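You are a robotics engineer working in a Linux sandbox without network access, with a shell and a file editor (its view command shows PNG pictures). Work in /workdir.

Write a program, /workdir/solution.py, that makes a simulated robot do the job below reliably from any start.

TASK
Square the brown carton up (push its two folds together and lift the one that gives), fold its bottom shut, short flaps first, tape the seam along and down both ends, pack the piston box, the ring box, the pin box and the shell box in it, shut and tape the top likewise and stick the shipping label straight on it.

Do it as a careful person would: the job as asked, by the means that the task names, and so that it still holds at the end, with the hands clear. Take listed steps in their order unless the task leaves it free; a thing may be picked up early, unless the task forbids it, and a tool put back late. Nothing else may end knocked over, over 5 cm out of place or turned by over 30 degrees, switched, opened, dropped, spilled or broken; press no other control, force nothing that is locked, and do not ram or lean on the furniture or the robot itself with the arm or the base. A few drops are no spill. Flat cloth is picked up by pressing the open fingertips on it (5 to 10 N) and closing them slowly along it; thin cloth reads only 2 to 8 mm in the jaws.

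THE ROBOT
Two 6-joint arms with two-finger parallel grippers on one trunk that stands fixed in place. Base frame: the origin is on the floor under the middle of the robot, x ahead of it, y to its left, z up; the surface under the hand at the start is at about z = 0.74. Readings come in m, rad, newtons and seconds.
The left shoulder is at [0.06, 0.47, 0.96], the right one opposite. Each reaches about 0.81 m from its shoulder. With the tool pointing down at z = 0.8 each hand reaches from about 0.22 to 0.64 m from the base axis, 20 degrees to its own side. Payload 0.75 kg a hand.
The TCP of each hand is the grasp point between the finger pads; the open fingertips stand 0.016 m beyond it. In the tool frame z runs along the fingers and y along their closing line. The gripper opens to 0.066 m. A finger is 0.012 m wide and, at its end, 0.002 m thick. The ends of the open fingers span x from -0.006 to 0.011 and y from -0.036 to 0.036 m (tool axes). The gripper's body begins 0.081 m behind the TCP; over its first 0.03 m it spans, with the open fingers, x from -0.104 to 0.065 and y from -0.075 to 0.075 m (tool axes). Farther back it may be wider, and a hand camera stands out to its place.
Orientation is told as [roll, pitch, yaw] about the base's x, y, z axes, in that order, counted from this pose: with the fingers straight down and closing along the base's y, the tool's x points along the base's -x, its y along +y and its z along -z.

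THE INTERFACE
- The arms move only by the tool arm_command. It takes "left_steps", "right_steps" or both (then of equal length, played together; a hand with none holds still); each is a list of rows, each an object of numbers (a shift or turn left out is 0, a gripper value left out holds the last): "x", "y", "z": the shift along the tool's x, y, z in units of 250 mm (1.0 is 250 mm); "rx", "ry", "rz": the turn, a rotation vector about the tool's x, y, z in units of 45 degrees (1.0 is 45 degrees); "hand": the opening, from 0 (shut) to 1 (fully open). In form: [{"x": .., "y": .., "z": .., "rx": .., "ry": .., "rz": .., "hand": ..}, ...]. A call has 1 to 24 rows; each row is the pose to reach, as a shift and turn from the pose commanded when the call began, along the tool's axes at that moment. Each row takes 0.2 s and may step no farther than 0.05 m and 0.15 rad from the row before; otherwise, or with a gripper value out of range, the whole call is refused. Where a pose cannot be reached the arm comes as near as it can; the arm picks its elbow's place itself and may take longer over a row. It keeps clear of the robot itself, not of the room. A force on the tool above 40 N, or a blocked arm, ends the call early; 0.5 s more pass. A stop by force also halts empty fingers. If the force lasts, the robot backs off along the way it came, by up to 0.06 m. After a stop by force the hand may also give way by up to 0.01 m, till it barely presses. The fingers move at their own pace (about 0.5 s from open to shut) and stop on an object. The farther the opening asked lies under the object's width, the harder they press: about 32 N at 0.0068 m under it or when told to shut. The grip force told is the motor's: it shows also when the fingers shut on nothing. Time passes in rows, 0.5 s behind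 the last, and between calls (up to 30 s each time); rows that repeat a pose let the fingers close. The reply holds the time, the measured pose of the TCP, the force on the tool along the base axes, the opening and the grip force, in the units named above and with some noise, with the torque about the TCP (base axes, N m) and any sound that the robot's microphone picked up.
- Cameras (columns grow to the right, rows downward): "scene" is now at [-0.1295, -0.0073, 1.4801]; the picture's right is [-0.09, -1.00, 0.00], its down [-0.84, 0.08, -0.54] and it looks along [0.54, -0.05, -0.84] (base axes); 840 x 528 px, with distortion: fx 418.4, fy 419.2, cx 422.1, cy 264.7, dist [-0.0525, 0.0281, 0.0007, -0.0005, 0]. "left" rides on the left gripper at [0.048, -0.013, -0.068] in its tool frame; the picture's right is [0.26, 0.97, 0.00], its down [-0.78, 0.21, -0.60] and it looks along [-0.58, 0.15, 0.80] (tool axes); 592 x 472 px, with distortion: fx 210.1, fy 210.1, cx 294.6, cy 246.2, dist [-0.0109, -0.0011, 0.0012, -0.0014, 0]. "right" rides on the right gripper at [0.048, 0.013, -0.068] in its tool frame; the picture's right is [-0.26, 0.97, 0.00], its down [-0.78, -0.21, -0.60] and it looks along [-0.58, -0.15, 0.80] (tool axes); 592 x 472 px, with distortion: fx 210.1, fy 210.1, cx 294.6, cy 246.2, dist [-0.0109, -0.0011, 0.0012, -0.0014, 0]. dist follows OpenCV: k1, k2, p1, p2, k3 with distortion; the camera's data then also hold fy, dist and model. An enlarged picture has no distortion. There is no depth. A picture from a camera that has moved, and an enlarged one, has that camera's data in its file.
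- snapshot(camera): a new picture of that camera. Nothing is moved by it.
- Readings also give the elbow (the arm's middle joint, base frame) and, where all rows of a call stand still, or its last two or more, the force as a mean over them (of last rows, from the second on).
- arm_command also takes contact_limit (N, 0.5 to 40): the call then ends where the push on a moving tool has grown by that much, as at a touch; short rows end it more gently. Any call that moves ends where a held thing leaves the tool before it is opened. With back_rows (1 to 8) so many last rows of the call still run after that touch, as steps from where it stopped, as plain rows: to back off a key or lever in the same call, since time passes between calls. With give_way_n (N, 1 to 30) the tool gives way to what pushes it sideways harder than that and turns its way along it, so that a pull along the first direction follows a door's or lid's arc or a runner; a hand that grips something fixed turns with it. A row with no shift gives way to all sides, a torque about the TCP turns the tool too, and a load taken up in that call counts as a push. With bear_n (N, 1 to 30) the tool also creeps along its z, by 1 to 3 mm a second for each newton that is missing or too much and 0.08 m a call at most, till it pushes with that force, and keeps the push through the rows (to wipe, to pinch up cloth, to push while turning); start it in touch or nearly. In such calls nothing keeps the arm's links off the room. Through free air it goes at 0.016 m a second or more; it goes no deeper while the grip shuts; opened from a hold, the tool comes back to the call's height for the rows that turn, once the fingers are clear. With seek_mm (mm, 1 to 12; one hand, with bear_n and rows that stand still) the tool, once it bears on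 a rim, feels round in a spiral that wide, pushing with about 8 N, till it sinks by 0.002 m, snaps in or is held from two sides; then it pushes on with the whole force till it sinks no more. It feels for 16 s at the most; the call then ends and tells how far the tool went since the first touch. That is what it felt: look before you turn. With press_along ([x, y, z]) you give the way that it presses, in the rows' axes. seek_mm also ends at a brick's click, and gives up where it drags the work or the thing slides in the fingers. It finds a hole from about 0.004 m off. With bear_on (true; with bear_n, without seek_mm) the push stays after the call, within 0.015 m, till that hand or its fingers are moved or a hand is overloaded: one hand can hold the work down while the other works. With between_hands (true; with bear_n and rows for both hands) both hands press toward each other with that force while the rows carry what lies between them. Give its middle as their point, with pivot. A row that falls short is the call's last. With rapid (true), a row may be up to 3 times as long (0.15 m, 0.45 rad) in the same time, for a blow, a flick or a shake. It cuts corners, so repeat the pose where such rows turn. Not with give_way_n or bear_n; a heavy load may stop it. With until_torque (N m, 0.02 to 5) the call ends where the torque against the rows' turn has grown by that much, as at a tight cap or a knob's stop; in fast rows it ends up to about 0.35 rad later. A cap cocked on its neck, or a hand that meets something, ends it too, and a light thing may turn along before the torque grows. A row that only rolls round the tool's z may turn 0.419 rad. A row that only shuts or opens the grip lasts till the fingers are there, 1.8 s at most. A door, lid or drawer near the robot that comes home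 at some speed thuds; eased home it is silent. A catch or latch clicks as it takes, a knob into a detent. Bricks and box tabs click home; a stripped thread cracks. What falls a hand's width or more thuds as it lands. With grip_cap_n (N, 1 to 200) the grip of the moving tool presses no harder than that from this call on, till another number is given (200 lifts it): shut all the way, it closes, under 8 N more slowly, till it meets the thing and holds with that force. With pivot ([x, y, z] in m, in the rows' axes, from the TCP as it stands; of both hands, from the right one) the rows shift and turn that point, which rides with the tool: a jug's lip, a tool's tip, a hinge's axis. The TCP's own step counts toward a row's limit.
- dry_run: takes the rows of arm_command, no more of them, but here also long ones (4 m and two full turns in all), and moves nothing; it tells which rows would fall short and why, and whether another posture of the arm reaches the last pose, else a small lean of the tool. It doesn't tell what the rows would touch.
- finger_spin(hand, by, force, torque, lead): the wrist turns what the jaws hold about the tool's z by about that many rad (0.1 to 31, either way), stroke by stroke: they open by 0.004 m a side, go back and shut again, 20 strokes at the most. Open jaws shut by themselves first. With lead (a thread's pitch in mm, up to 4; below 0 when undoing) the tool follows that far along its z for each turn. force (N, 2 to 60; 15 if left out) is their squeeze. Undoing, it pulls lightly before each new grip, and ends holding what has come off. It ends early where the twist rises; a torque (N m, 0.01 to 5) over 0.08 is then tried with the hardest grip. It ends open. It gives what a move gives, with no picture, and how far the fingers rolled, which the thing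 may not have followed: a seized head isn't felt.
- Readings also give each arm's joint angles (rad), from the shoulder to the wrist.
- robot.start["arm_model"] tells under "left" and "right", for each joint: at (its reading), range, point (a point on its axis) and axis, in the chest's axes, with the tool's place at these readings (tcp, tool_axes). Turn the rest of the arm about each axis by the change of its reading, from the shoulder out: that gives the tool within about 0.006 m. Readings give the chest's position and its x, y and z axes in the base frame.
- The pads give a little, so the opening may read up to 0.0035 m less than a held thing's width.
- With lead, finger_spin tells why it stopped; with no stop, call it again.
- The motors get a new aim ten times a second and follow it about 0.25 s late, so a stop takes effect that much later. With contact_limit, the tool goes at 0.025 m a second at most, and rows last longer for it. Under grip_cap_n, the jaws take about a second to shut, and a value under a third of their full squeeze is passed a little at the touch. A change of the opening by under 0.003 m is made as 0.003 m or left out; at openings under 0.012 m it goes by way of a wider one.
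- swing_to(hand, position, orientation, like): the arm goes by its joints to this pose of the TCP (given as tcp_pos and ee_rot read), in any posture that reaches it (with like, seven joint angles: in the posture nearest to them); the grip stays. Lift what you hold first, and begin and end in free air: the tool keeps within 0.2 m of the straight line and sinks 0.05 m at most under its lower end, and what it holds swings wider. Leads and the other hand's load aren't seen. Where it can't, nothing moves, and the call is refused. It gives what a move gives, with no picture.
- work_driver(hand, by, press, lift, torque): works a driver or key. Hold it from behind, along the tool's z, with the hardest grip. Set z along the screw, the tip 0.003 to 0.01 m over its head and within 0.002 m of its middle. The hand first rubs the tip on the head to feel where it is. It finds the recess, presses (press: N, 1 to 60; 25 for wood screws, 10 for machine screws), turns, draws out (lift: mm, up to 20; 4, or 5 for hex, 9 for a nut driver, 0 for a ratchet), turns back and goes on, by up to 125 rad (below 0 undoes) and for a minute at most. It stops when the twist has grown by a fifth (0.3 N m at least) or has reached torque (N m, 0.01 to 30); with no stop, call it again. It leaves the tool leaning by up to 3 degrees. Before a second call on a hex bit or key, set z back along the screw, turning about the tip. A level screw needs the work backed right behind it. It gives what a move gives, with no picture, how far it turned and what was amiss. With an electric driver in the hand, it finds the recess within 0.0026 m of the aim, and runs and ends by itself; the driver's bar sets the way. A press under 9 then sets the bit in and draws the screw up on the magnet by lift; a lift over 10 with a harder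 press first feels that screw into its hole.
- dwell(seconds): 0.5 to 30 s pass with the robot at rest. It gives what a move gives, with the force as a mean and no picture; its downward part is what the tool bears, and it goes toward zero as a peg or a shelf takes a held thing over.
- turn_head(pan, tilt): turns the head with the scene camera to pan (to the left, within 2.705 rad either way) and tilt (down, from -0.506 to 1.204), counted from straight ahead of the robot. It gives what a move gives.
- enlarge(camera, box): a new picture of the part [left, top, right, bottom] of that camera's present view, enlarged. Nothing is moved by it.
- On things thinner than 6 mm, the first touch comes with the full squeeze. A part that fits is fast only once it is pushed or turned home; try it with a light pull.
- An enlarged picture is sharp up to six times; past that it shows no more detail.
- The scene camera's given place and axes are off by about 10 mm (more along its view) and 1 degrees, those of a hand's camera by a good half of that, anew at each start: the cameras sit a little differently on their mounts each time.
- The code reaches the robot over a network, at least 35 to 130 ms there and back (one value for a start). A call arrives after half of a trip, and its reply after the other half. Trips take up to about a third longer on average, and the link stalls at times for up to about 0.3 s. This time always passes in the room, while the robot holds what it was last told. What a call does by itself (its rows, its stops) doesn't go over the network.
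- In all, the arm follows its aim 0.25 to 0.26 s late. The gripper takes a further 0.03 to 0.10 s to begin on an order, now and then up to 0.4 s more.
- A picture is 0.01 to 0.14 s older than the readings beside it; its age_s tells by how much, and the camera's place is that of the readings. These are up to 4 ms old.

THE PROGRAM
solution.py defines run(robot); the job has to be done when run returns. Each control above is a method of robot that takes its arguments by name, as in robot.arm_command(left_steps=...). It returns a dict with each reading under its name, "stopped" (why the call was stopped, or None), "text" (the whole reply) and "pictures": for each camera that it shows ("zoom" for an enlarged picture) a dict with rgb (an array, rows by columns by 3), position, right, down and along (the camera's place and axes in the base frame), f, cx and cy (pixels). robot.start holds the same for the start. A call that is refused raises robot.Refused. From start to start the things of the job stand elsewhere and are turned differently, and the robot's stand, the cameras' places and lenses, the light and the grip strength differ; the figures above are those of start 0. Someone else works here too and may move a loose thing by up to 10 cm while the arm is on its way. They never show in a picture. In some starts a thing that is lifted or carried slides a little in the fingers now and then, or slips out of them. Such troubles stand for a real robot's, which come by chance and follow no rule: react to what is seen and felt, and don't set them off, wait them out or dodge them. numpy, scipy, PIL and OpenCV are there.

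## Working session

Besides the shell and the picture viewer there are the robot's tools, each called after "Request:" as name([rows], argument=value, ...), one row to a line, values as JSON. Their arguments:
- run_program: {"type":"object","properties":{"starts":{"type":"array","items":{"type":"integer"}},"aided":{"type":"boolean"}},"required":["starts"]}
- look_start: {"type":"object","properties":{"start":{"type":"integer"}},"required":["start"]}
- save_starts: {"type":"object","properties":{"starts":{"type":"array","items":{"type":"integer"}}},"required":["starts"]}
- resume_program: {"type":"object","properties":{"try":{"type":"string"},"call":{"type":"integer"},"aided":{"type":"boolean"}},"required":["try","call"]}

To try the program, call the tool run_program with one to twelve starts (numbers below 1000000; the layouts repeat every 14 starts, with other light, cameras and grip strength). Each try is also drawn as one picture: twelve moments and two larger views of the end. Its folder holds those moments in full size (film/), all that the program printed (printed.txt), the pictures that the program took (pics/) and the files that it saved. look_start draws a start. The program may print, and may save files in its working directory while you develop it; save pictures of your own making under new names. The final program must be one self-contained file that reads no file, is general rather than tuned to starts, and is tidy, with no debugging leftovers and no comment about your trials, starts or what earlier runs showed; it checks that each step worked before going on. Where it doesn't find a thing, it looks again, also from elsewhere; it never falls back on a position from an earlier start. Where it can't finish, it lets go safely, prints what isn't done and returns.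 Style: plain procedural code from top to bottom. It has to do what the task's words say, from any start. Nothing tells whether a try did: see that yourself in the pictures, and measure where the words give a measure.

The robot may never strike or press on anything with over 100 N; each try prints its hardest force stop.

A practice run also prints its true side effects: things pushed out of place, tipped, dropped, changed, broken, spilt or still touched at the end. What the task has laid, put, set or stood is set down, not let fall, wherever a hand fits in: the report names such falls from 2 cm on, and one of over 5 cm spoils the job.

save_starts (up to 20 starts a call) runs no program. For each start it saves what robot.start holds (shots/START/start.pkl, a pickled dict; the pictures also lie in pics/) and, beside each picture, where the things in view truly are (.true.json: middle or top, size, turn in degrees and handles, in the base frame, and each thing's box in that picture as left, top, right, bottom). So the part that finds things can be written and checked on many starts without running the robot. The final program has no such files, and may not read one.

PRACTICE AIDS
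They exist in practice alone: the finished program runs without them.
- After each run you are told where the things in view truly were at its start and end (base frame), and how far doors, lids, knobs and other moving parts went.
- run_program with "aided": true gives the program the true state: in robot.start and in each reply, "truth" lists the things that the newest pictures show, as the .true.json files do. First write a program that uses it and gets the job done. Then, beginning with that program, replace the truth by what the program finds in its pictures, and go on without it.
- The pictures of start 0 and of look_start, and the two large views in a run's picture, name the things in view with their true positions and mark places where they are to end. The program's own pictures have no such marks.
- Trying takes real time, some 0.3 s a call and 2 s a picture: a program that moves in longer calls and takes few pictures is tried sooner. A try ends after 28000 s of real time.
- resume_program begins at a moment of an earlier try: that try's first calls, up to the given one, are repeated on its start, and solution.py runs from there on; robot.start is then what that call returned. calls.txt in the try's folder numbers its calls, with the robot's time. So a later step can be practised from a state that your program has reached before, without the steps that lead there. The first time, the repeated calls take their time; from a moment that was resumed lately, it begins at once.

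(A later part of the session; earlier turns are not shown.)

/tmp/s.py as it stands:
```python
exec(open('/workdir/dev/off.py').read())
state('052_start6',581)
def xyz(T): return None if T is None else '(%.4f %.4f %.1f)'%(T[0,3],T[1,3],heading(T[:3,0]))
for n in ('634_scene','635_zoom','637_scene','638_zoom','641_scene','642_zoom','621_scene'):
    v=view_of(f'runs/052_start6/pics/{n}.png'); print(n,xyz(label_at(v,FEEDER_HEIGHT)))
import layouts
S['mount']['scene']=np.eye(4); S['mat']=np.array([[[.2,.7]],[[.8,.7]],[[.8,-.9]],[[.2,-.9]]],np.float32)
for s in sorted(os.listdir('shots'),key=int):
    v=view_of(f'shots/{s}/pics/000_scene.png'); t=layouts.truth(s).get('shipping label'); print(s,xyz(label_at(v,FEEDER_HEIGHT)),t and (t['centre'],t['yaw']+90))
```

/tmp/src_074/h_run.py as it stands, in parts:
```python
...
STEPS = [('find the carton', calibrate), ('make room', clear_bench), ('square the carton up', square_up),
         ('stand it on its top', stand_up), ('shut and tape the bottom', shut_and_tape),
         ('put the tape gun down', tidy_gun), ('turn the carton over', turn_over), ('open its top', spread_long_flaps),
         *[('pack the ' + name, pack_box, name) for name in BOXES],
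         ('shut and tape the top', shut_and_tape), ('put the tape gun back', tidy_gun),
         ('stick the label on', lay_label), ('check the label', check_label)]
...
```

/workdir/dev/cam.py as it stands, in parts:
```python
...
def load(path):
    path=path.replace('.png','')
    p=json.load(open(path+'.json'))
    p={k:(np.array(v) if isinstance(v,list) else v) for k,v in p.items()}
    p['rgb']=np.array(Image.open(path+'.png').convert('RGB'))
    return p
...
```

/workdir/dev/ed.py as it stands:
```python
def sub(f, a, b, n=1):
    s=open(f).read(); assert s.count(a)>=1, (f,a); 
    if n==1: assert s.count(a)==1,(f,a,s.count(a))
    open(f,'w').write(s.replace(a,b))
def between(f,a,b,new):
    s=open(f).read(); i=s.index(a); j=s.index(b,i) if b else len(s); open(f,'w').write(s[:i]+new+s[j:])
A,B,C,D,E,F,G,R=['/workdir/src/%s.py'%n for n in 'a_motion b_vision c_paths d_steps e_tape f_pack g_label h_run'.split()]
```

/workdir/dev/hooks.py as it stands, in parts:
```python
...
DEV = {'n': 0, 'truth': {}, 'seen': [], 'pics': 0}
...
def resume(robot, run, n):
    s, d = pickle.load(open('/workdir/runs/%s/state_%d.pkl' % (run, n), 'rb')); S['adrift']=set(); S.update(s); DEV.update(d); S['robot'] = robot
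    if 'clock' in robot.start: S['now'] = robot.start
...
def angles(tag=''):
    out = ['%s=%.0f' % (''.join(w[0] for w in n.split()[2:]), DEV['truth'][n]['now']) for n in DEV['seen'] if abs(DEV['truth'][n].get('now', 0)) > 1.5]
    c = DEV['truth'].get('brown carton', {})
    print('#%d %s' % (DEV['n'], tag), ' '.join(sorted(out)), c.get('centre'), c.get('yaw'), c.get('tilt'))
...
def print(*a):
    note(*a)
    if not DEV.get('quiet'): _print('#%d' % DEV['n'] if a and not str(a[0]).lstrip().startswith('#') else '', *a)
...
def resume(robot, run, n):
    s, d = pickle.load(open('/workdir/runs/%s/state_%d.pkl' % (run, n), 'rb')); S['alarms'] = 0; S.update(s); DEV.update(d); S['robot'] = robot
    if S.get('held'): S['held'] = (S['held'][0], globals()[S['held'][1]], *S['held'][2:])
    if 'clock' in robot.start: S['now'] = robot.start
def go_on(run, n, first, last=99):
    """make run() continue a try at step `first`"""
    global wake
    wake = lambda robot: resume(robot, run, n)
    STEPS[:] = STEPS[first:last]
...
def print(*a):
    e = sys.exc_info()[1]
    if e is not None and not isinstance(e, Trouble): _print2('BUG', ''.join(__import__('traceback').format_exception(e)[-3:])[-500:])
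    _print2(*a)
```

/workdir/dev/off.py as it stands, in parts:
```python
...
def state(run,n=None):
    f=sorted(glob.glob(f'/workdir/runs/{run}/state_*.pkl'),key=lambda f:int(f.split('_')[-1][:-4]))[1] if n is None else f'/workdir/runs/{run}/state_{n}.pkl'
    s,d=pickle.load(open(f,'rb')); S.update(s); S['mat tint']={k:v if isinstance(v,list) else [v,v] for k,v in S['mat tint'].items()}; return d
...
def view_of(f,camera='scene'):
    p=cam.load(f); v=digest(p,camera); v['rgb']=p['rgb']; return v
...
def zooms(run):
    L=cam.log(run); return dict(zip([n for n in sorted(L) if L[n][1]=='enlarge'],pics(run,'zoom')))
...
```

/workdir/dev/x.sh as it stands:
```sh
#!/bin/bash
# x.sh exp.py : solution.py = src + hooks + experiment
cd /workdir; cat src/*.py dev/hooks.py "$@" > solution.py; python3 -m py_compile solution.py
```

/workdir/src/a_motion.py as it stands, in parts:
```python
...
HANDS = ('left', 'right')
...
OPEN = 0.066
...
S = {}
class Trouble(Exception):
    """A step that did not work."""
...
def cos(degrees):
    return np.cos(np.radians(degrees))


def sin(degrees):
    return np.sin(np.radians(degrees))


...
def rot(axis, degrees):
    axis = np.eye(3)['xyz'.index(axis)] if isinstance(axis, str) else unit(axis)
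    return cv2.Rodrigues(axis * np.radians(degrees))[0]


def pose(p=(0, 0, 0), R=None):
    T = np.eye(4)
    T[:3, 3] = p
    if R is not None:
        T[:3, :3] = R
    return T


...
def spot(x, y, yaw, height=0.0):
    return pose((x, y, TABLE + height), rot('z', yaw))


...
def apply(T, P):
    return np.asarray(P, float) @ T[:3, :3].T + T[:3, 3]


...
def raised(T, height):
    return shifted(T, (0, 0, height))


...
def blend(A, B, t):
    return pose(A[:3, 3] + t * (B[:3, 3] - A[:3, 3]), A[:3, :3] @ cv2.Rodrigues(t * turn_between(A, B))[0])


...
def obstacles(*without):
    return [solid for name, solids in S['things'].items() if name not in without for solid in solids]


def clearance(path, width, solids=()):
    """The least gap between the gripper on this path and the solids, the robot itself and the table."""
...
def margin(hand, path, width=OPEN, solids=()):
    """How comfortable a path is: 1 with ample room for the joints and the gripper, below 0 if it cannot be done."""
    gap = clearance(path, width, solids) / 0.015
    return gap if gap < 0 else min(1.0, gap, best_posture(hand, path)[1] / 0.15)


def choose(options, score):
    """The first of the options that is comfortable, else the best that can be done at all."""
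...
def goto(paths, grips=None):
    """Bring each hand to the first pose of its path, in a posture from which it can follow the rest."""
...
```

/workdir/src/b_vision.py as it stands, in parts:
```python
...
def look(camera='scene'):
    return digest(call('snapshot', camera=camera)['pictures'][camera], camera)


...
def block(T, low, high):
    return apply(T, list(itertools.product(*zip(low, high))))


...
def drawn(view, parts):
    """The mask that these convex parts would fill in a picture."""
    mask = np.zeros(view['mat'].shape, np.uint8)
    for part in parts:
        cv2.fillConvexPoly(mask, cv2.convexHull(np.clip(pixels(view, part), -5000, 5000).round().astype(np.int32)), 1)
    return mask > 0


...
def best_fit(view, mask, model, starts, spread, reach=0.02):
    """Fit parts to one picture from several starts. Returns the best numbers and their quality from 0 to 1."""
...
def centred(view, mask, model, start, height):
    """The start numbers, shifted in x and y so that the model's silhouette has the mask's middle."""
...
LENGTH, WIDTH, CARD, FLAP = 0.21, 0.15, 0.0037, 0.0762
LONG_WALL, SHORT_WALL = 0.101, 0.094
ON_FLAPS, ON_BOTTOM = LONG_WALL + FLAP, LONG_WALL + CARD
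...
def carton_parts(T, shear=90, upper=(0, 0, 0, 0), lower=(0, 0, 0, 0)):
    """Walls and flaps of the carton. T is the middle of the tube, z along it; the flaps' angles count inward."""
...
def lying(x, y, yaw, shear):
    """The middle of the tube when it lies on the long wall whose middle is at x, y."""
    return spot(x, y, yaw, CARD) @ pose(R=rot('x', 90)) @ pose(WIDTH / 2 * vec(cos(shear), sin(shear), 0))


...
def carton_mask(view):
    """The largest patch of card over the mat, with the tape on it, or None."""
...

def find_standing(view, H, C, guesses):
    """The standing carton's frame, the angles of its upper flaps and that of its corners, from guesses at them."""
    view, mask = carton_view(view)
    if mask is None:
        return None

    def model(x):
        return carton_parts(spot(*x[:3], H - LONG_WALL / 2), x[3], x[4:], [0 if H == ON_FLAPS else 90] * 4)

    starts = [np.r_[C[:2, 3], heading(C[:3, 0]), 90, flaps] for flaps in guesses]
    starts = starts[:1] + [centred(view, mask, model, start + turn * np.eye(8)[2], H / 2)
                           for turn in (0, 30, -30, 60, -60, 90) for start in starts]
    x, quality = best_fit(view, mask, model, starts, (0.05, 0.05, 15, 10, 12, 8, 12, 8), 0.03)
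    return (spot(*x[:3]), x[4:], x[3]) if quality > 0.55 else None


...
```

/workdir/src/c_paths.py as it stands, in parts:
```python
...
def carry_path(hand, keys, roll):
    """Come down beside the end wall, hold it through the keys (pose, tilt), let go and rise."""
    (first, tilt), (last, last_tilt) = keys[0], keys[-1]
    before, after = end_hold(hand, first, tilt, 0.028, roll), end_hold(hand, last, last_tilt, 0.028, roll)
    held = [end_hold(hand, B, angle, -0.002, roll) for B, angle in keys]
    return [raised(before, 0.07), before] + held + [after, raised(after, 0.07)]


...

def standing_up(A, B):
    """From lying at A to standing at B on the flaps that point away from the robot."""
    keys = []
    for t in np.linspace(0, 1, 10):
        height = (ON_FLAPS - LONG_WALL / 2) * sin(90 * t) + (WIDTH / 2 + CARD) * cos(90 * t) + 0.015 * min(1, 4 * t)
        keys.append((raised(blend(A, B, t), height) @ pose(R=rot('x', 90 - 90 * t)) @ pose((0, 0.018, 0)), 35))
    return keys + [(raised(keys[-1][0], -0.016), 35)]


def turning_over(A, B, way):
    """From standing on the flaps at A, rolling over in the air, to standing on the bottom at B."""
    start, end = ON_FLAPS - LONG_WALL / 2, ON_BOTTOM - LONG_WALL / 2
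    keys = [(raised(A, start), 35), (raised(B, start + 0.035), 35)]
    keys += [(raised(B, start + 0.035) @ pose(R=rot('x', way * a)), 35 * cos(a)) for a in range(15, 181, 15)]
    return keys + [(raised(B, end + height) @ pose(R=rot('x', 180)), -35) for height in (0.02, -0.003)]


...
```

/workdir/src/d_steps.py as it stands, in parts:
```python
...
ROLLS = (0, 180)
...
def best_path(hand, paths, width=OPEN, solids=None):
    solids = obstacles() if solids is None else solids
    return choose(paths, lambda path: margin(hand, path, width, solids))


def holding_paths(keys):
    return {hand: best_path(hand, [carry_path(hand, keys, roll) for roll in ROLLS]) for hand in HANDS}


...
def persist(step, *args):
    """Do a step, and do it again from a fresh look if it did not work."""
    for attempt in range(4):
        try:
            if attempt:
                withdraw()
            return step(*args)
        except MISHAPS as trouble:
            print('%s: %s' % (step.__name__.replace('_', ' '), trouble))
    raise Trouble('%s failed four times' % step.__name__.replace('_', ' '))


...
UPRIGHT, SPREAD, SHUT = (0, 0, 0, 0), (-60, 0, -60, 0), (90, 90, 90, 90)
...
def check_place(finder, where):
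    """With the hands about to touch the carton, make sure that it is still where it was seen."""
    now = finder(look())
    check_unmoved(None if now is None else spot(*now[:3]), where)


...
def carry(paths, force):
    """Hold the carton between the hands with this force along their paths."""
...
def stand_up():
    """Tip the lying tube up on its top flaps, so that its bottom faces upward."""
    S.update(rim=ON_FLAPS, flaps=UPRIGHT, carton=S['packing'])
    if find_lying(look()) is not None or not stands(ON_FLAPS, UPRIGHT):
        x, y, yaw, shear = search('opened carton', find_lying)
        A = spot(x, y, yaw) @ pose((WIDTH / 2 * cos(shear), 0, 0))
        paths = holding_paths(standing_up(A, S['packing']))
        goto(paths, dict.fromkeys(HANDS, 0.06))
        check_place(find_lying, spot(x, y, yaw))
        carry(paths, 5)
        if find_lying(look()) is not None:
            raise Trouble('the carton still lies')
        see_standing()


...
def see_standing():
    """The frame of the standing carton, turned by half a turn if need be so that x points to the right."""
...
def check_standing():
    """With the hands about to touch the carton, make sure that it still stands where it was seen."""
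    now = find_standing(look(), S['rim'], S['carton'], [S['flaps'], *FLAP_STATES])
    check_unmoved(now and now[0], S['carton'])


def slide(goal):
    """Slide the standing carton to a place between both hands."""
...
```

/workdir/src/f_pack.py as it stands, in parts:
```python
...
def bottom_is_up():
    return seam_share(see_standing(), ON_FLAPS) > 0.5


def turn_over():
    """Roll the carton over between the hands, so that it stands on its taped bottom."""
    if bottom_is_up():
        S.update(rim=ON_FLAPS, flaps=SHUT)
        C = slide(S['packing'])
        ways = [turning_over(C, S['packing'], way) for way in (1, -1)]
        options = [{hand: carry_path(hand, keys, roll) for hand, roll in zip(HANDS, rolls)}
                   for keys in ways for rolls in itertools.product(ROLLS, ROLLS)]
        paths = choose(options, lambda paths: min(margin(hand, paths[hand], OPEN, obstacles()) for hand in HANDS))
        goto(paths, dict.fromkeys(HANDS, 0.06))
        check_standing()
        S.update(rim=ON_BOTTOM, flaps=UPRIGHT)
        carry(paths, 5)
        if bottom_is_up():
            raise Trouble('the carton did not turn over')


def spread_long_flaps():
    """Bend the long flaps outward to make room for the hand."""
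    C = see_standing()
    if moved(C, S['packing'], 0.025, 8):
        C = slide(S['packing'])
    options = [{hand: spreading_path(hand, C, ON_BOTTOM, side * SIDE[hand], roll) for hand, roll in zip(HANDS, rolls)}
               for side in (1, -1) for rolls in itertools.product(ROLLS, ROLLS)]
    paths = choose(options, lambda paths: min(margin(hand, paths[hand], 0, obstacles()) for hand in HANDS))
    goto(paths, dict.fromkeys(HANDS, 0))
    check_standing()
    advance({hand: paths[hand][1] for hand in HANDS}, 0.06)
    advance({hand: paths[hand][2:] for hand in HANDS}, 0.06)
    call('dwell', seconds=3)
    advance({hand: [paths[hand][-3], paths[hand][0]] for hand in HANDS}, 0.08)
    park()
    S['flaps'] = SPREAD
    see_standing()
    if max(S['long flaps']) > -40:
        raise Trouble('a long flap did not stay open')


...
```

```bash
cd /workdir && cat > dev/top1.py <<'EOF'
exec(open('/workdir/dev/off.py').read())
def quals(v):
    mask=carton_mask(v)
    def model(x): return carton_parts(lying(*x), x[3], UPRIGHT, SHUT)
    starts=[centred(v,mask,model,(0,0,yaw,90),0.05) for yaw in (-90,-60,-120)]
    x,q=best_fit(v,mask,model,starts,(0.05,0.05,15,3),0.04)
    def m2(x): return carton_parts(spot(*x[:3], ON_BOTTOM-LONG_WALL/2), x[3], x[4:], SHUT)
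    starts=[centred(v,mask,m2,(0,0,yaw,90,0,0,0,0),0.05) for yaw in (-90,-60,-120)]
    x2,q2=best_fit(v,mask,m2,starts,(0.05,0.05,15,10,12,8,12,8),0.03)
    mouth=drawn(v,[block(spot(*x[:3],WIDTH+2*CARD),(-0.09,-0.04,0),(0.09,0.04,0.001))])
    return 'lying %.2f %s standing %.2f %s top light %.2f'%(q,x.round(3),q2,x2[:4].round(3),np.median(v['light'][mouth]))
state('082_start2000',311)
for n in (353,367,369,371,373,385,411,425):
    print(n,quals(view_of('/workdir/runs/078_start2000/pics/%d_zoom.png'%n)))
for run in sorted(glob.glob('/workdir/runs/077_*')):
    run=os.path.basename(run)
    marks={l.split()[2]:int(l.split()[1]) for l in open(f'/workdir/runs/{run}/notes.txt') if l.startswith('MARK')}
    n=marks['spread_long_flaps']; state(run,n)
    Z=zooms(run)
    k=min(m for m in Z if m>n); print(run,'open',quals(view_of(Z[k])))
    k=min(m for m in Z if m>marks['turn_over']); print(run,'  up',quals(view_of(Z[k])))
EOF
time python3 dev/top1.py
```

```text
353 lying 0.73 [  0.42    0.026 -87.487  88.365] standing 0.97 [  0.373   0.019 -87.054  86.997] top light 0.16
367 lying 1.00 [  0.376   0.017 -89.816  92.42 ] standing 0.89 [  0.326   0.02  -89.743  90.217] top light 0.18
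369 lying 1.00 [  0.375   0.016 -89.863  92.522] standing 0.89 [  0.324   0.021 -89.689  90.198] top light 0.15
371 lying 1.00 [  0.376   0.016 -89.841  92.496] standing 0.89 [  0.326   0.02  -89.799  90.347] top light 0.18
373 lying 1.00 [  0.376   0.016 -89.832  92.433] standing 0.90 [  0.327   0.02  -89.742  90.24 ] top light 0.18
385 lying 0.85 [  0.425   0.017 -90.164  92.972] standing 0.90 [  0.375   0.023 -90.2    90.3  ] top light 0.21
411 lying 0.59 [  0.603  -0.027 -99.137  92.519] standing 0.84 [   0.552   -0.015 -100.175   93.48 ] top light -0.33
425 lying 0.73 [  0.437   0.015 -91.109  91.426] standing 1.00 [  0.388   0.019 -92.113  92.441] top light -0.53
077_start126 open lying 0.58 [  0.436   0.018 -90.125  90.166] standing 0.99 [  0.387   0.02  -90.978  92.419] top light -0.64
077_start126   up lying 0.47 [  0.427  -0.135 -44.342  81.94 ] standing 0.88 [  0.392  -0.164 -48.424  86.08 ] top light 0.14
077_start128 open lying 0.60 [  0.443   0.017 -89.755  90.266] standing 0.99 [  0.393   0.02  -90.525  92.476] top light -0.49
077_start128   up lying 0.48 [  0.425  -0.137 -42.97   83.895] standing 0.87 [  0.393  -0.165 -48.074  86.097] top light 0.13
077_start129 open lying 0.77 [  0.43    0.016 -91.226  89.763] standing 0.97 [  0.38    0.02  -91.352  91.932] top light -0.30
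077_start129   up lying 0.34 [  0.397  -0.109 -41.603  82.923] standing 0.92 [  0.366  -0.14  -45.437  86.761] top light 0.18
077_start130 open lying 0.57 [  0.427   0.017 -90.81   90.46 ] standing 0.98 [  0.377   0.02  -91.964  92.64 ] top light -0.29
077_start130   up lying 0.44 [  0.4    -0.136 -44.35   83.02 ] standing 0.92 [  0.365  -0.164 -48.463  85.855] top light 0.16
077_start131 open lying 0.59 [  0.431   0.015 -91.098  90.736] standing 0.99 [  0.381   0.02  -92.082  92.685] top light -0.37
077_start131   up lying 0.43 [  0.381  -0.137 -44.839  82.565] standing 0.91 [  0.348  -0.166 -49.301  86.316] top light 0.16
077_start132 open lying 0.60 [  0.43    0.017 -90.817  90.136] standing 0.99 [  0.379   0.019 -91.612  92.119] top light -0.28
077_start132   up lying 0.52 [  0.386  -0.158 -51.995  82.705] standing 0.91 [  0.35   -0.18  -51.683  85.954] top light 0.14
077_start133 open lying 0.57 [  0.427   0.019 -90.239  90.35 ] standing 0.99 [  0.376   0.021 -90.907  91.999] top light -0.43
077_start133   up lying 0.56 [  0.398  -0.139 -49.606  82.808] standing 0.90 [  0.367  -0.162 -49.246  86.778] top light 0.16
077_start134 open lying 0.58 [  0.432   0.019 -91.011  89.811] standing 1.00 [  0.379   0.021 -91.797  91.64 ] top light -0.25
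077_start134   up lying 0.49 [  0.373  -0.151 -50.761  84.284] standing 0.94 [  0.337  -0.176 -55.338  86.788] top light 0.15
077_start135 open lying 0.78 [  0.43    0.017 -89.474  93.113] standing 0.97 [  0.378   0.02  -91.503  92.616] top light -0.30
077_start135   up lying 0.33 [  0.396  -0.121 -41.288  82.232] standing 0.88 [  0.365  -0.15  -45.077  85.834] top light 0.14
077_start137 open lying 0.61 [  0.428   0.017 -90.867  90.713] standing 0.99 [  0.379   0.02  -91.512  92.246] top light -0.37
077_start137   up lying 0.46 [  0.415  -0.11  -43.156  82.483] standing 0.94 [  0.382  -0.137 -44.287  85.499] top light 0.13
077_start138 open lying 0.59 [  0.428   0.014 -91.139  90.591] standing 1.00 [  0.379   0.018 -92.054  92.839] top light -0.54
077_start138   up lying 0.61 [  0.373  -0.095 -42.897  82.241] standing 0.90 [  0.344  -0.121 -42.094  85.649] top light 0.14
077_start139 open lying 0.57 [  0.43    0.018 -90.533  90.446] standing 0.98 [  0.379   0.02  -91.411  92.241] top light -0.27
077_start139   up lying 0.62 [  0.38   -0.122 -41.901  83.985] standing 0.91 [  0.348  -0.15  -46.254  86.852] top light 0.14
real	0m13.411s
user	0m13.153s
sys	0m0.291s
```

```bash
cd /workdir && cp -r src dev/src_078 && python3 - <<'EOF'
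exec(open('/workdir/dev/ed.py').read())
sub(B, '''def find_standing(view, H, C, guesses):''', '''def find_toppled(view):
    """Where the taped carton lies on a long wall: x, y, yaw and the height of its rim if it stood on its far end.

    Its outline is much like that of a standing carton, but its upper side is all bare card in full light."""
    view, mask = carton_view(view)
    if mask is None:
        return None

    def model(x):
        return carton_parts(lying(*x, 90), lower=(90, 90, 90, 90))

    def share(colour, low, high):
        return colour[drawn(view, [block(spot(*x), low, high)])].mean()

    starts = [centred(view, mask, model, (0, 0, yaw), 0.05) for yaw in (-90, -60, -120)]
    x, quality = best_fit(view, mask, model, starts, (0.05, 0.05, 15), 0.04)
    top, near = WIDTH + 2 * CARD, -LONG_WALL / 2 - FLAP
    if quality < 0.65 or share((view['light'] > 0) & ~view['orange'], (-0.09, -0.1, top), (0.09, 0.03, top)) < 0.85:
        return None
    if share(view['orange'], (-0.09, near, 0.065), (0.09, near, 0.095)) < 0.3:
        return *x, ON_BOTTOM
    return *apply(spot(*x), (0, CARD - FLAP, 0))[:2], x[2], ON_FLAPS


def find_standing(view, H, C, guesses):''')
sub(C, '''def standing_up(A, B):
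    """From lying at A to standing at B on the flaps that point away from the robot."""
    keys = []
    for t in np.linspace(0, 1, 10):
        height = (ON_FLAPS - LONG_WALL / 2) * sin''', '''def standing_up(A, B, H):
    """From lying at A to standing at B on the end that points away from the robot."""
    keys = []
    for t in np.linspace(0, 1, 10):
        height = (H - LONG_WALL / 2) * sin''')
sub(D, "standing_up(A, S['packing']))", "standing_up(A, S['packing'], ON_FLAPS))")
sub(D, '''        check_place(find_lying, spot(x, y, yaw))
        carry(paths, 5)''', '''        check_place(find_lying, spot(x, y, yaw))
        carry(paths, 5 + 2 * S['attempt'])''')
sub(D, '''    for attempt in range(4):
        try:
            if attempt:''', '''    for attempt in range(4):
        S['attempt'] = attempt
        try:
            if attempt:''')
between(F, 'def turn_over():', 'def spread_long_flaps', '''def roll_over():
    """Roll the carton by half a turn between the hands."""
    S.update(rim=ON_FLAPS, flaps=SHUT)
    C = slide(S['packing'])
    ways = [turning_over(C, S['packing'], way) for way in (1, -1)]
    options = [{hand: carry_path(hand, keys, roll) for hand, roll in zip(HANDS, rolls)}
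               for keys in ways for rolls in itertools.product(ROLLS, ROLLS)]
    paths = choose(options, lambda paths: min(margin(hand, paths[hand], OPEN, obstacles()) for hand in HANDS))
    goto(paths, dict.fromkeys(HANDS, 0.06))
    check_standing()
    S.update(rim=ON_BOTTOM, flaps=UPRIGHT)
    carry(paths, 11)


def tip_up(x, y, yaw, H):
    """Stand the carton up when it has come to lie on a long wall."""
    paths = holding_paths(standing_up(spot(x, y, yaw), S['packing'], H))
    goto(paths, dict.fromkeys(HANDS, 0.06))
    check_place(find_toppled, spot(x, y, yaw))
    S.update(rim=ON_BOTTOM, flaps=UPRIGHT, carton=S['packing'])
    carry(paths, 11)


def turn_over():
    """Turn the carton until it stands on its taped bottom."""
    for _ in range(4):
        toppled = find_toppled(look())
        if toppled is not None:
            print('turn over: the carton lies on its side')
            tip_up(*toppled)
        elif bottom_is_up():
            roll_over()
        else:
            return
    raise Trouble('the carton did not turn over')


''')
EOF
cat > dev/top2.py <<'EOF'
exec(open('/workdir/dev/off.py').read())
def carton_view(view): return view, carton_mask(view)
state('082_start2000',311)
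for n in (353,357,367,369,371,373,377,385,411,425):
    print(n,find_toppled(view_of('/workdir/runs/078_start2000/pics/%d_zoom.png'%n)))
bad=0;tot=0
for run in sorted(glob.glob('/workdir/runs/07[47]_*')):
    run=os.path.basename(run)
    marks={l.split()[2]:int(l.split()[1]) for l in open(f'/workdir/runs/{run}/notes.txt') if l.startswith('MARK')}
    n=marks['spread_long_flaps']; state(run,n)
    Z=zooms(run)
    for k in Z:
        if marks['turn_over']<k<n+3:
            r=find_toppled(view_of(Z[k])); tot+=1
            if r is not None: print(run,k,r); bad+=1
print(bad,tot)
EOF
time python3 dev/top2.py
```

```text
353 None
357 None
367 (np.float64(0.3754827108004234), np.float64(0.022762178271858047), np.float64(-89.69383269665182), 0.1047)
369 (np.float64(0.37535273581951295), np.float64(0.022685004696328528), np.float64(-89.69181526062486), 0.1047)
371 (np.float64(0.3755016351666982), np.float64(0.022707202102368724), np.float64(-89.71396040771693), 0.1047)
373 (np.float64(0.37549856441965124), np.float64(0.022712961367875584), np.float64(-89.71238852333094), 0.1047)
377 (np.float64(0.37537497658393976), np.float64(0.02268232526365526), np.float64(-89.73675532939075), 0.1047)
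385 (np.float64(0.4251021903762207), np.float64(0.024165957959291162), np.float64(-89.99082676883748), 0.1047)
411 None
425 None
0 219
real	0m56.853s
user	0m56.064s
sys	0m1.060s
```

```bash
cd /workdir && cat > dev/e_top.py <<'EOF'


def topple(x, y, yaw):
    C = slide(S['packing'])
    keys = standing_up(spot(x, y, yaw), C, S['rim'])[:-1][::-1]
    keys = [(raised(keys[0][0], -0.015), 35)] + keys
    paths = holding_paths(keys)
    goto(paths, dict.fromkeys(HANDS, 0.06))
    carry(paths, 11)
    S.update(rim=ON_BOTTOM, flaps=UPRIGHT)
    found = find_toppled(look())
    t = DEV['truth']['brown carton']
    print('toppled', found and np.round(found, 3), t['centre'], t['yaw'], t.get('tilt'))


def trials():
    topple(0.36, 0.03, -83)
    turn_over(); see_standing(); angles('after 1')
    topple(0.41, 0.0, -98)
    turn_over(); see_standing(); angles('after 2')


STEPS[6:8] = [('trials', trials), STEPS[7]]
EOF
cat > dev/e_top2.py <<'EOF'
go_on('077_start126', 303, 6, 8)
EOF
dev/x.sh dev/e_top.py dev/e_top2.py
```

```text
(no output)
```

Request:
resume_program(try="077_start126", call=303, aided=true)

```text
start 126: the program ran to its end; ended at 606 s after 19 calls; force stops 0; side effects: none; picture: runs/084_start126/film.png
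truly, at the start (base frame, m): piston box middle [0.46, 0.203, 0.766], turned -112.0 degrees; brown carton inside top [0.4, -0.007, 0.818], turned -109.0 degrees; ring box middle [0.56, 0.198, 0.75], turned 121.0 degrees; pin box middle [0.315, 0.214, 0.752], turned 135.0 degrees; shell box middle [0.469, 0.296, 0.754], turned 52.0 degrees; shipping label middle [0.722, -0.371, 0.815], turned -67.0 degrees; brown carton back bottom flap middle [0.309, -0.134, 0.751], turned to 0.0 degrees (shut 90.0, open 0.0); brown carton back wall middle [0.393, -0.163, 0.751], turned to 178.0 degrees (shut 90.0, open 0.0); brown carton front bottom flap middle [0.358, 0.008, 0.742], turned to 0.0 degrees (shut 90.0, open 0.0); brown carton back top flap middle [0.477, -0.192, 0.751], turned to 0.0 degrees (shut 90.0, open 0.0); brown carton left bottom flap middle [0.371, 0.035, 0.748], turned to 0.0 degrees (shut 90.0, open 0.0); brown carton left wall middle [0.452, 0.007, 0.748], turned to 2.0 degrees (shut 90.0, open 0.0); brown carton front top flap middle [0.526, -0.051, 0.742], turned to 0.0 degrees (shut 90.0, open 0.0); brown carton left top flap middle [0.532, -0.021, 0.748], turned to 0.0 degrees (shut 90.0, open 0.0)
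truly, at the end (base frame, m): brown carton middle [0.305, 0.017, 0.866], turned -88.0 degrees; piston box middle [0.354, 0.481, 0.766], turned 136.0 degrees; brown carton inside top [0.381, 0.02, 0.911], turned -88.0 degrees; ring box middle [0.56, 0.198, 0.75], turned 121.0 degrees; pin box middle [0.374, 0.4, 0.752], turned 32.0 degrees; shell box middle [0.471, 0.375, 0.754], turned -148.0 degrees; shipping label middle [0.722, -0.371, 0.815], turned -67.0 degrees; brown carton left bottom flap middle [0.377, 0.086, 0.91], turned to 95.1 degrees (shut 90.0, open 0.0); brown carton right bottom flap middle [0.385, -0.052, 0.91], turned to 95.1 degrees (shut 90.0, open 0.0); brown carton left wall middle [0.377, 0.124, 0.866], turned to 87.4 degrees (shut 90.0, open 0.0); brown carton back bottom flap middle [0.42, 0.015, 0.917], turned to 90.4 degrees (shut 90.0, open 0.0); brown carton front bottom flap middle [0.343, 0.019, 0.917], turned to 90.4 degrees (shut 90.0, open 0.0); brown carton right wall middle [0.385, -0.09, 0.866], turned to 87.4 degrees (shut 90.0, open 0.0)
truly, parts that move: brown carton back bottom flap turns from 90 (shut) to 0 (open) degrees: 0 at the start, 0 to 90.5 on the way, 90.4 at the end; brown carton back wall turns from 90 (shut) to 0 (open) degrees: 178 at the start, 45 to 178 on the way, 92.6 at the end; brown carton front bottom flap turns from 90 (shut) to 0 (open) degrees: 0 at the start, 0 to 90.6 on the way, 90.4 at the end; brown carton back top flap turns from 90 (shut) to 0 (open) degrees: 0 at the start, -0.4 to 2.6 on the way, 1.2 at the end; brown carton left bottom flap turns from 90 (shut) to 0 (open) degrees: 0 at the start, 0 to 162.5 on the way, 95.1 at the end; brown carton left wall turns from 90 (shut) to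 0 (open) degrees: 2 at the start, 2 to 135 on the way, 87.4 at the end; brown carton front top flap turns from 90 (shut) to 0 (open) degrees: 0 at the start, 0 to 9.7 on the way, 1.9 at the end; brown carton left top flap turns from 90 (shut) to 0 (open) degrees: 0 at the start, 0 to 0 on the way, -0 at the end
#316 trials: no free way for the arms
#318 trials: no free way for the arms
#320 trials: no free way for the arms
#322 trials: no free way for the arms
#322 Not done: trials, open its top.
```

```bash
cd /workdir && cat > dev/top3.py <<'EOF'
exec(open('/workdir/dev/off.py').read())
state('077_start126',303)
print(S['packing'][:2,3], {k:np.round(v[0][0][:2,3],2) for k,v in S['things'].items()})
for H in (ON_BOTTOM,ON_FLAPS):
  for x in (0.3,0.33,0.36,0.4,0.45):
    row=[]
    for yaw in (-75,-83,-90,-97,-105):
        keys=standing_up(spot(x,0.02,yaw),S['packing'],H)
        row.append('/'.join('%.1f(%.1f)'%max((margin(h,carry_path(h,keys,r),OPEN,obstacles()),clearance(carry_path(h,keys,r),OPEN,obstacles())/0.015) for r in ROLLS) for h in HANDS))
    print(round(H,2),x,*row)
EOF
python3 dev/top3.py
```

```text
[0.386 0.02 ] {'gun': array([ 0.4 , -0.51]), 'feeder': array([ 0.75, -0.36]), 'piston box': array([0.35, 0.48]), 'ring box': array([0.56, 0.2 ]), 'pin box': array([0.37, 0.4 ]), 'shell box': array([0.47, 0.38])}
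0.1 0.3 -2.6(-2.6)/1.0(1.4) -2.6(-2.6)/-0.3(-0.3) -2.6(-2.6)/-2.6(-2.6) -0.3(-0.3)/-2.6(-2.6) 1.0(1.4)/-2.6(-2.6)
0.1 0.33 -2.6(-2.6)/1.0(1.4) -2.6(-2.6)/1.0(1.4) -0.8(-0.8)/-0.8(-0.8) 1.0(1.4)/-2.6(-2.6) 1.0(1.4)/-2.6(-2.6)
0.1 0.36 -2.6(-2.6)/1.0(1.4) -1.3(-1.3)/1.0(1.4) 1.0(1.2)/0.1(1.2) 1.0(1.4)/-1.3(-1.3) 1.0(1.4)/-2.6(-2.6)
0.1 0.4 -1.3(-1.3)/1.0(1.4) 0.9(0.9)/1.0(1.4) 1.0(1.4)/1.0(1.4) 1.0(1.4)/0.9(0.9) 1.0(1.4)/-1.3(-1.3)
0.1 0.45 1.0(1.4)/1.0(1.4) 1.0(1.4)/1.0(1.4) 1.0(1.4)/1.0(1.4) 1.0(1.4)/1.0(1.4) 1.0(1.4)/1.0(1.4)
0.18 0.3 -2.6(-2.6)/1.0(1.4) -2.6(-2.6)/-0.3(-0.3) -2.6(-2.6)/-2.6(-2.6) -0.3(-0.3)/-2.6(-2.6) 1.0(1.4)/-2.6(-2.6)
0.18 0.33 -2.6(-2.6)/1.0(1.4) -2.6(-2.6)/1.0(1.4) -0.8(-0.8)/-0.8(-0.8) 1.0(1.4)/-2.6(-2.6) 1.0(1.4)/-2.6(-2.6)
0.18 0.36 -2.6(-2.6)/1.0(1.4) -1.3(-1.3)/1.0(1.4) 1.0(1.2)/0.1(1.2) 1.0(1.4)/-1.3(-1.3) 1.0(1.4)/-2.6(-2.6)
0.18 0.4 -1.3(-1.3)/1.0(1.4) 0.9(0.9)/1.0(1.4) 1.0(1.4)/1.0(1.4) 1.0(1.4)/0.9(0.9) 1.0(1.4)/-1.3(-1.3)
0.18 0.45 1.0(1.4)/1.0(1.4) 1.0(1.4)/1.0(1.4) 1.0(1.4)/1.0(1.4) 1.0(1.4)/1.0(1.4) 1.0(1.4)/1.0(1.4)
```

```bash
cd /workdir && cat > dev/top3.py <<'EOF'
exec(open('/workdir/dev/off.py').read())
state('077_start126',303)
def su(A,B,H,t0):
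    keys=standing_up(A,B,H)
    return [(T,t0+(35-t0)*min(1,k/9)) for k,(T,_) in enumerate(keys)]
for t0 in (20,5):
  for H in (ON_BOTTOM,):
   for x in (0.3,0.33,0.36,0.4,0.45):
    row=[]
    for yaw in (-75,-83,-90,-97,-105):
        keys=su(spot(x,0.02,yaw),S['packing'],H,t0)
        row.append('/'.join('%.1f(%.1f)'%max((margin(h,carry_path(h,keys,r),OPEN,obstacles()),clearance(carry_path(h,keys,r),OPEN,obstacles())/0.015) for r in ROLLS) for h in HANDS))
    print(t0,round(H,2),x,*row)
EOF
python3 dev/top3.py
```

```text
20 0.1 0.3 -2.6(-2.6)/1.0(1.4) -2.1(-2.1)/1.0(1.4) 0.8(0.8)/0.8(0.8) 1.0(1.4)/-2.1(-2.1) 1.0(1.4)/-2.6(-2.6)
20 0.1 0.33 -2.6(-2.6)/1.0(1.4) -0.1(-0.1)/1.0(1.4) 1.0(1.4)/1.0(1.4) 1.0(1.4)/-0.1(-0.1) 1.0(1.4)/-2.6(-2.6)
20 0.1 0.36 -1.2(-1.2)/1.0(1.4) 1.0(1.4)/1.0(1.4) 1.0(1.4)/1.0(1.4) 1.0(1.4)/1.0(1.4) 1.0(1.4)/-1.2(-1.2)
20 0.1 0.4 1.0(1.4)/1.0(1.4) 1.0(1.4)/1.0(1.4) 1.0(1.4)/1.0(1.4) 1.0(1.4)/1.0(1.4) 1.0(1.4)/0.2(1.4)
20 0.1 0.45 1.0(1.4)/1.0(1.4) 1.0(1.4)/1.0(1.4) 1.0(1.4)/1.0(1.4) 1.0(1.4)/1.0(1.4) 1.0(1.4)/1.0(1.4)
5 0.1 0.3 -1.6(-1.6)/1.0(1.4) 1.0(1.4)/1.0(1.4) 1.0(1.4)/1.0(1.4) 1.0(1.4)/1.0(1.4) 1.0(1.4)/-1.6(-1.6)
5 0.1 0.33 0.4(0.4)/1.0(1.4) 1.0(1.4)/1.0(1.4) 1.0(1.4)/1.0(1.4) 1.0(1.4)/1.0(1.4) 1.0(1.4)/0.4(0.4)
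5 0.1 0.36 1.0(1.4)/1.0(1.4) 1.0(1.4)/1.0(1.4) 1.0(1.4)/1.0(1.4) 1.0(1.4)/1.0(1.4) 1.0(1.4)/1.0(1.4)
5 0.1 0.4 1.0(1.4)/1.0(1.4) 1.0(1.4)/1.0(1.4) 1.0(1.4)/1.0(1.4) 1.0(1.4)/1.0(1.4) 1.0(1.4)/1.0(1.4)
5 0.1 0.45 1.0(1.4)/1.0(1.4) 1.0(1.4)/1.0(1.4) 1.0(1.4)/1.0(1.4) 1.0(1.4)/1.0(1.4) 0.6(0.6)/1.0(1.4)
```

```bash
cd /workdir && python3 - <<'EOF'
exec(open('/workdir/dev/ed.py').read())
between(C, 'def standing_up', 'def turning_over', '''def standing_up(A, B, H, tilt):
    """From lying at A, held with this tilt, to standing at B on the end that points away from the robot."""
    keys = []
    for t in np.linspace(0, 1, 10):
        height = (H - LONG_WALL / 2) * sin(90 * t) + (WIDTH / 2 + CARD) * cos(90 * t) + 0.015 * min(1, 4 * t)
        middle = raised(blend(A, B, t), height) @ pose(R=rot('x', 90 - 90 * t))
        keys.append((middle @ pose((0, 0.018, 0)), tilt + t * (35 - tilt)))
    return keys + [(raised(keys[-1][0], -0.016), 35)]


''')
sub(D, '''def holding_paths(keys):
    return {hand: best_path(hand, [carry_path(hand, keys, roll) for roll in ROLLS]) for hand in HANDS}
''', '''def holding_paths(*ways):
    return {hand: best_path(hand, [carry_path(hand, keys, roll) for keys in ways for roll in ROLLS]) for hand in HANDS}


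def tipping_paths(A, H):
    return holding_paths(*[standing_up(A, S['packing'], H, tilt) for tilt in (35, 20, 5)])
''')
sub(D, '''        A = spot(x, y, yaw) @ pose((WIDTH / 2 * cos(shear), 0, 0))
        paths = holding_paths(standing_up(A, S['packing'], ON_FLAPS))
''', '''        paths = tipping_paths(spot(x, y, yaw) @ pose((WIDTH / 2 * cos(shear), 0, 0)), ON_FLAPS)
''')
sub(F, "paths = holding_paths(standing_up(spot(x, y, yaw), S['packing'], H))", "paths = tipping_paths(spot(x, y, yaw), H)")
sub('/workdir/dev/e_top.py', "C, S['rim'])[:-1]", "C, S['rim'], 10)[:-1]")
EOF
dev/x.sh dev/e_top.py dev/e_top2.py
```

```text
(no output)
```

Request:
resume_program(try="077_start126", call=303, aided=true)

```text
start 126: the program ran to its end; ended at 764 s after 109 calls; force stops 0; side effects: none; picture: runs/085_start126/film.png
truly, at the start (base frame, m): piston box middle [0.46, 0.203, 0.766], turned -112.0 degrees; brown carton inside top [0.4, -0.007, 0.818], turned -109.0 degrees; ring box middle [0.56, 0.198, 0.75], turned 121.0 degrees; pin box middle [0.315, 0.214, 0.752], turned 135.0 degrees; shell box middle [0.469, 0.296, 0.754], turned 52.0 degrees; shipping label middle [0.722, -0.371, 0.815], turned -67.0 degrees; brown carton back bottom flap middle [0.309, -0.134, 0.751], turned to 0.0 degrees (shut 90.0, open 0.0); brown carton back wall middle [0.393, -0.163, 0.751], turned to 178.0 degrees (shut 90.0, open 0.0); brown carton front bottom flap middle [0.358, 0.008, 0.742], turned to 0.0 degrees (shut 90.0, open 0.0); brown carton back top flap middle [0.477, -0.192, 0.751], turned to 0.0 degrees (shut 90.0, open 0.0); brown carton left bottom flap middle [0.371, 0.035, 0.748], turned to 0.0 degrees (shut 90.0, open 0.0);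 brown carton left wall middle [0.452, 0.007, 0.748], turned to 2.0 degrees (shut 90.0, open 0.0); brown carton front top flap middle [0.526, -0.051, 0.742], turned to 0.0 degrees (shut 90.0, open 0.0); brown carton left top flap middle [0.532, -0.021, 0.748], turned to 0.0 degrees (shut 90.0, open 0.0)
truly, at the end (base frame, m): brown carton middle [0.458, 0.019, 0.792], turned -92.0 degrees; piston box middle [0.354, 0.481, 0.766], turned 136.0 degrees; brown carton inside top [0.381, 0.021, 0.748], turned -92.0 degrees; ring box middle [0.56, 0.198, 0.75], turned 121.0 degrees; pin box middle [0.374, 0.4, 0.752], turned 32.0 degrees; shell box middle [0.471, 0.375, 0.754], turned -148.0 degrees; shipping label middle [0.722, -0.371, 0.815], turned -67.0 degrees; brown carton right top flap middle [0.378, -0.089, 0.877], turned to 0.0 degrees (shut 90.0, open 0.0); brown carton left top flap middle [0.384, 0.125, 0.877], turned to -0.0 degrees (shut 90.0, open 0.0)
truly, parts that move: brown carton back bottom flap turns from 90 (shut) to 0 (open) degrees: 0 at the start, 0 to 90.4 on the way, 90 at the end; brown carton back wall turns from 90 (shut) to 0 (open) degrees: 178 at the start, 92.4 to 178 on the way, 92.4 at the end; brown carton front bottom flap turns from 90 (shut) to 0 (open) degrees: 0 at the start, 0 to 90.5 on the way, 90.3 at the end; brown carton back top flap turns from 90 (shut) to 0 (open) degrees: 0 at the start, -126.4 to 1.3 on the way, -72.5 at the end; brown carton left bottom flap turns from 90 (shut) to 0 (open) degrees: 0 at the start, 0 to 95.9 on the way, 90.8 at the end; brown carton left wall turns from 90 (shut) to 0 (open) degrees: 2 at the start, 2 to 87.6 on the way, 87.6 at the end; brown carton front top flap turns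 from 90 (shut) to 0 (open) degrees: 0 at the start, -112.6 to 1.9 on the way, -64 at the end; brown carton left top flap turns from 90 (shut) to 0 (open) degrees: 0 at the start, 0 to 0 on the way, -0 at the end
#327 toppled [  0.363   0.03  -82.292   0.177] [0.358, 0.034, 0.742] -83.0 0
#329 turn over: the carton lies on its side
 #367 after 1  [0.457, 0.018, 0.792] -92.0 90
#380 toppled [  0.411   0.001 -96.047   0.105] [0.408, -0.001, 0.895] -96.0 180
#382 turn over: the carton lies on its side
 #400 after 2  [0.461, 0.018, 0.792] -92.0 90
#412 The carton is packed, taped and labelled.
```

```bash
cd /workdir && cat > dev/e_top2.py <<'EOF'
def wake(robot):
    for run, n in (('077_start134', 368), ('077_start128', 326)):
        s, d = pickle.load(open('/workdir/runs/%s/state_%d.pkl' % (run, n), 'rb'))
        if np.abs(np.subtract(robot.start['pictures']['zoom']['position'], s['scene position'] if 'scene position' in s else 0)).max() < 0 or run[-3:] == WHICH:
            resume(robot, run, n)
STEPS[:] = STEPS[6:8]
EOF
echo "go_on('077_start134', 368, 6, 8)" > dev/e_top2.py; dev/x.sh dev/e_top.py dev/e_top2.py
```

```text
(no output)
```

Request:
resume_program(try="077_start134", call=368, aided=true)

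```text
start 134: the program ran to its end; ended at 789 s after 109 calls; force stops 0; side effects: none; picture: runs/086_start134/film.png
truly, at the start (base frame, m): brown carton middle [0.416, -0.106, 0.742], turned -83.0 degrees; piston box middle [0.634, -0.082, 0.766], turned 2.0 degrees; brown carton inside top [0.372, -0.111, 0.818], turned -83.0 degrees; ring box middle [0.333, 0.078, 0.75], turned -26.0 degrees; pin box middle [0.419, 0.105, 0.752], turned -49.0 degrees; shell box middle [0.456, 0.272, 0.754], turned 23.0 degrees; shipping label middle [0.612, -0.371, 0.815], turned -108.0 degrees; brown carton back bottom flap middle [0.347, -0.266, 0.751], turned to 0.0 degrees (shut 90.0, open 0.0); brown carton back wall middle [0.435, -0.254, 0.751], turned to 178.0 degrees (shut 90.0, open 0.0); brown carton front bottom flap middle [0.328, -0.117, 0.742], turned to 0.0 degrees (shut 90.0, open 0.0); brown carton left bottom flap middle [0.328, -0.086, 0.748], turned to 0.0 degrees (shut 90.0, open 0.0); brown carton left wall middle [0.412, -0.076, 0.748], turned to 2.0 degrees (shut 90.0, open 0.0); brown carton back top flap middle [0.523, -0.243, 0.751], turned to 0.0 degrees (shut 90.0, open 0.0); brown carton front top flap middle [0.504, -0.095, 0.742], turned to 0.0 degrees (shut 90.0, open 0.0); brown carton left top flap middle [0.496, -0.065, 0.748], turned to 0.0 degrees (shut 90.0, open 0.0); label feeder middle [0.636, -0.379, 0.777], turned -108.0 degrees
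truly, at the end (base frame, m): brown carton middle [0.46, 0.024, 0.792], turned -90.0 degrees; piston box middle [0.575, 0.405, 0.766], turned -52.0 degrees; brown carton inside top [0.383, 0.023, 0.748], turned -90.0 degrees; ring box middle [0.475, 0.383, 0.75], turned -146.0 degrees; pin box middle [0.515, 0.304, 0.752], turned -155.0 degrees; shell box middle [0.375, 0.401, 0.754], turned -147.0 degrees; shipping label middle [0.612, -0.371, 0.815], turned -108.0 degrees; brown carton right top flap middle [0.384, -0.086, 0.877], turned to -0.0 degrees (shut 90.0, open 0.0); brown carton left top flap middle [0.383, 0.128, 0.877], turned to -0.0 degrees (shut 90.0, open 0.0)
truly, parts that move: brown carton back bottom flap turns from 90 (shut) to 0 (open) degrees: 0 at the start, 0 to 90.5 on the way, 90.1 at the end; brown carton back wall turns from 90 (shut) to 0 (open) degrees: 178 at the start, 45 to 178 on the way, 91.4 at the end; brown carton front bottom flap turns from 90 (shut) to 0 (open) degrees: 0 at the start, 0 to 90.8 on the way, 90.4 at the end; brown carton left bottom flap turns from 90 (shut) to 0 (open) degrees: 0 at the start, 0 to 162.6 on the way, 91.3 at the end; brown carton left wall turns from 90 (shut) to 0 (open) degrees: 2 at the start, 2 to 135 on the way, 88.6 at the end; brown carton back top flap turns from 90 (shut) to 0 (open) degrees: 0 at the start, -126.7 to 1.8 on the way, -72.3 at the end; brown carton front top flap turns from 90 (shut) to 0 (open) degrees: 0 at the start, -111.8 to 7.8 on the way, -63.5 at the end; brown carton left top flap turns from 90 (shut) to 0 (open) degrees: 0 at the start, 0 to 0 on the way, -0 at the end
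#392 toppled [  0.363   0.031 -83.882   0.177] [0.367, 0.035, 0.742] -83.0 0
#394 turn over: the carton lies on its side
 #432 after 1  [0.46, 0.022, 0.792] -91.0 90
#445 toppled [  0.411   0.    -97.528   0.105] [0.417, 0.002, 0.895] -97.0 180
#447 turn over: the carton lies on its side
 #465 after 2  [0.462, 0.021, 0.792] -91.0 90
#477 The carton is packed, taped and labelled.
```

```bash
cd /workdir && cat src/*.py > solution.py && python3 -m py_compile solution.py && python3 dev/lint.py; awk 'length>120' solution.py | wc -l; diff dev/final_078.py solution.py | grep -c '^[<>]'; cp solution.py dev/final_087.py
cat dev/sheet.py
```

```text
unused []
0
95
"""check sheet of whole tries: bottom seam, its ends, contents, top's ends, final picture"""
import sys,glob,os,cv2,numpy as np
rows=[]
for run in sys.argv[2:]:
    fs=sorted(glob.glob(f'/workdir/runs/{run}/pics/*.png'),key=lambda f:int(os.path.basename(f).split('_')[0]))
    ks=[(int(os.path.basename(f).split('_')[0]),os.path.basename(f).split('_')[1][:-4],f) for f in fs][3:]
    pairs=[i for i in range(len(ks)-1) if ks[i][1]=='left' and ks[i+1][1]=='right' and ks[i+1][0]==ks[i][0]+1]
    last=pairs[-1]; inside=max(i for i in range(last) if ks[i][1]=='left' and i not in pairs); first=max(i for i in pairs if i<inside)
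    def tile(i,crop=1.0):
        im=cv2.imread(ks[i][2]); h,w=im.shape[:2]; a,b=int(h*(1-crop)/2),int(w*(1-crop)/2)
        return cv2.resize(im[a:h-a,b:w-b],(200,160),interpolation=cv2.INTER_AREA)
    row=np.hstack([tile(first-1),tile(first,.6),tile(first+1,.6),tile(inside,.8),tile(last-1),tile(last,.6),tile(last+1,.6),tile(len(ks)-1)])
    cv2.putText(row,run.split('start')[1],(3,16),0,0.55,(255,255,255),2); rows.append(row)
cv2.imwrite('/workdir/'+sys.argv[1],np.vstack(rows))
```

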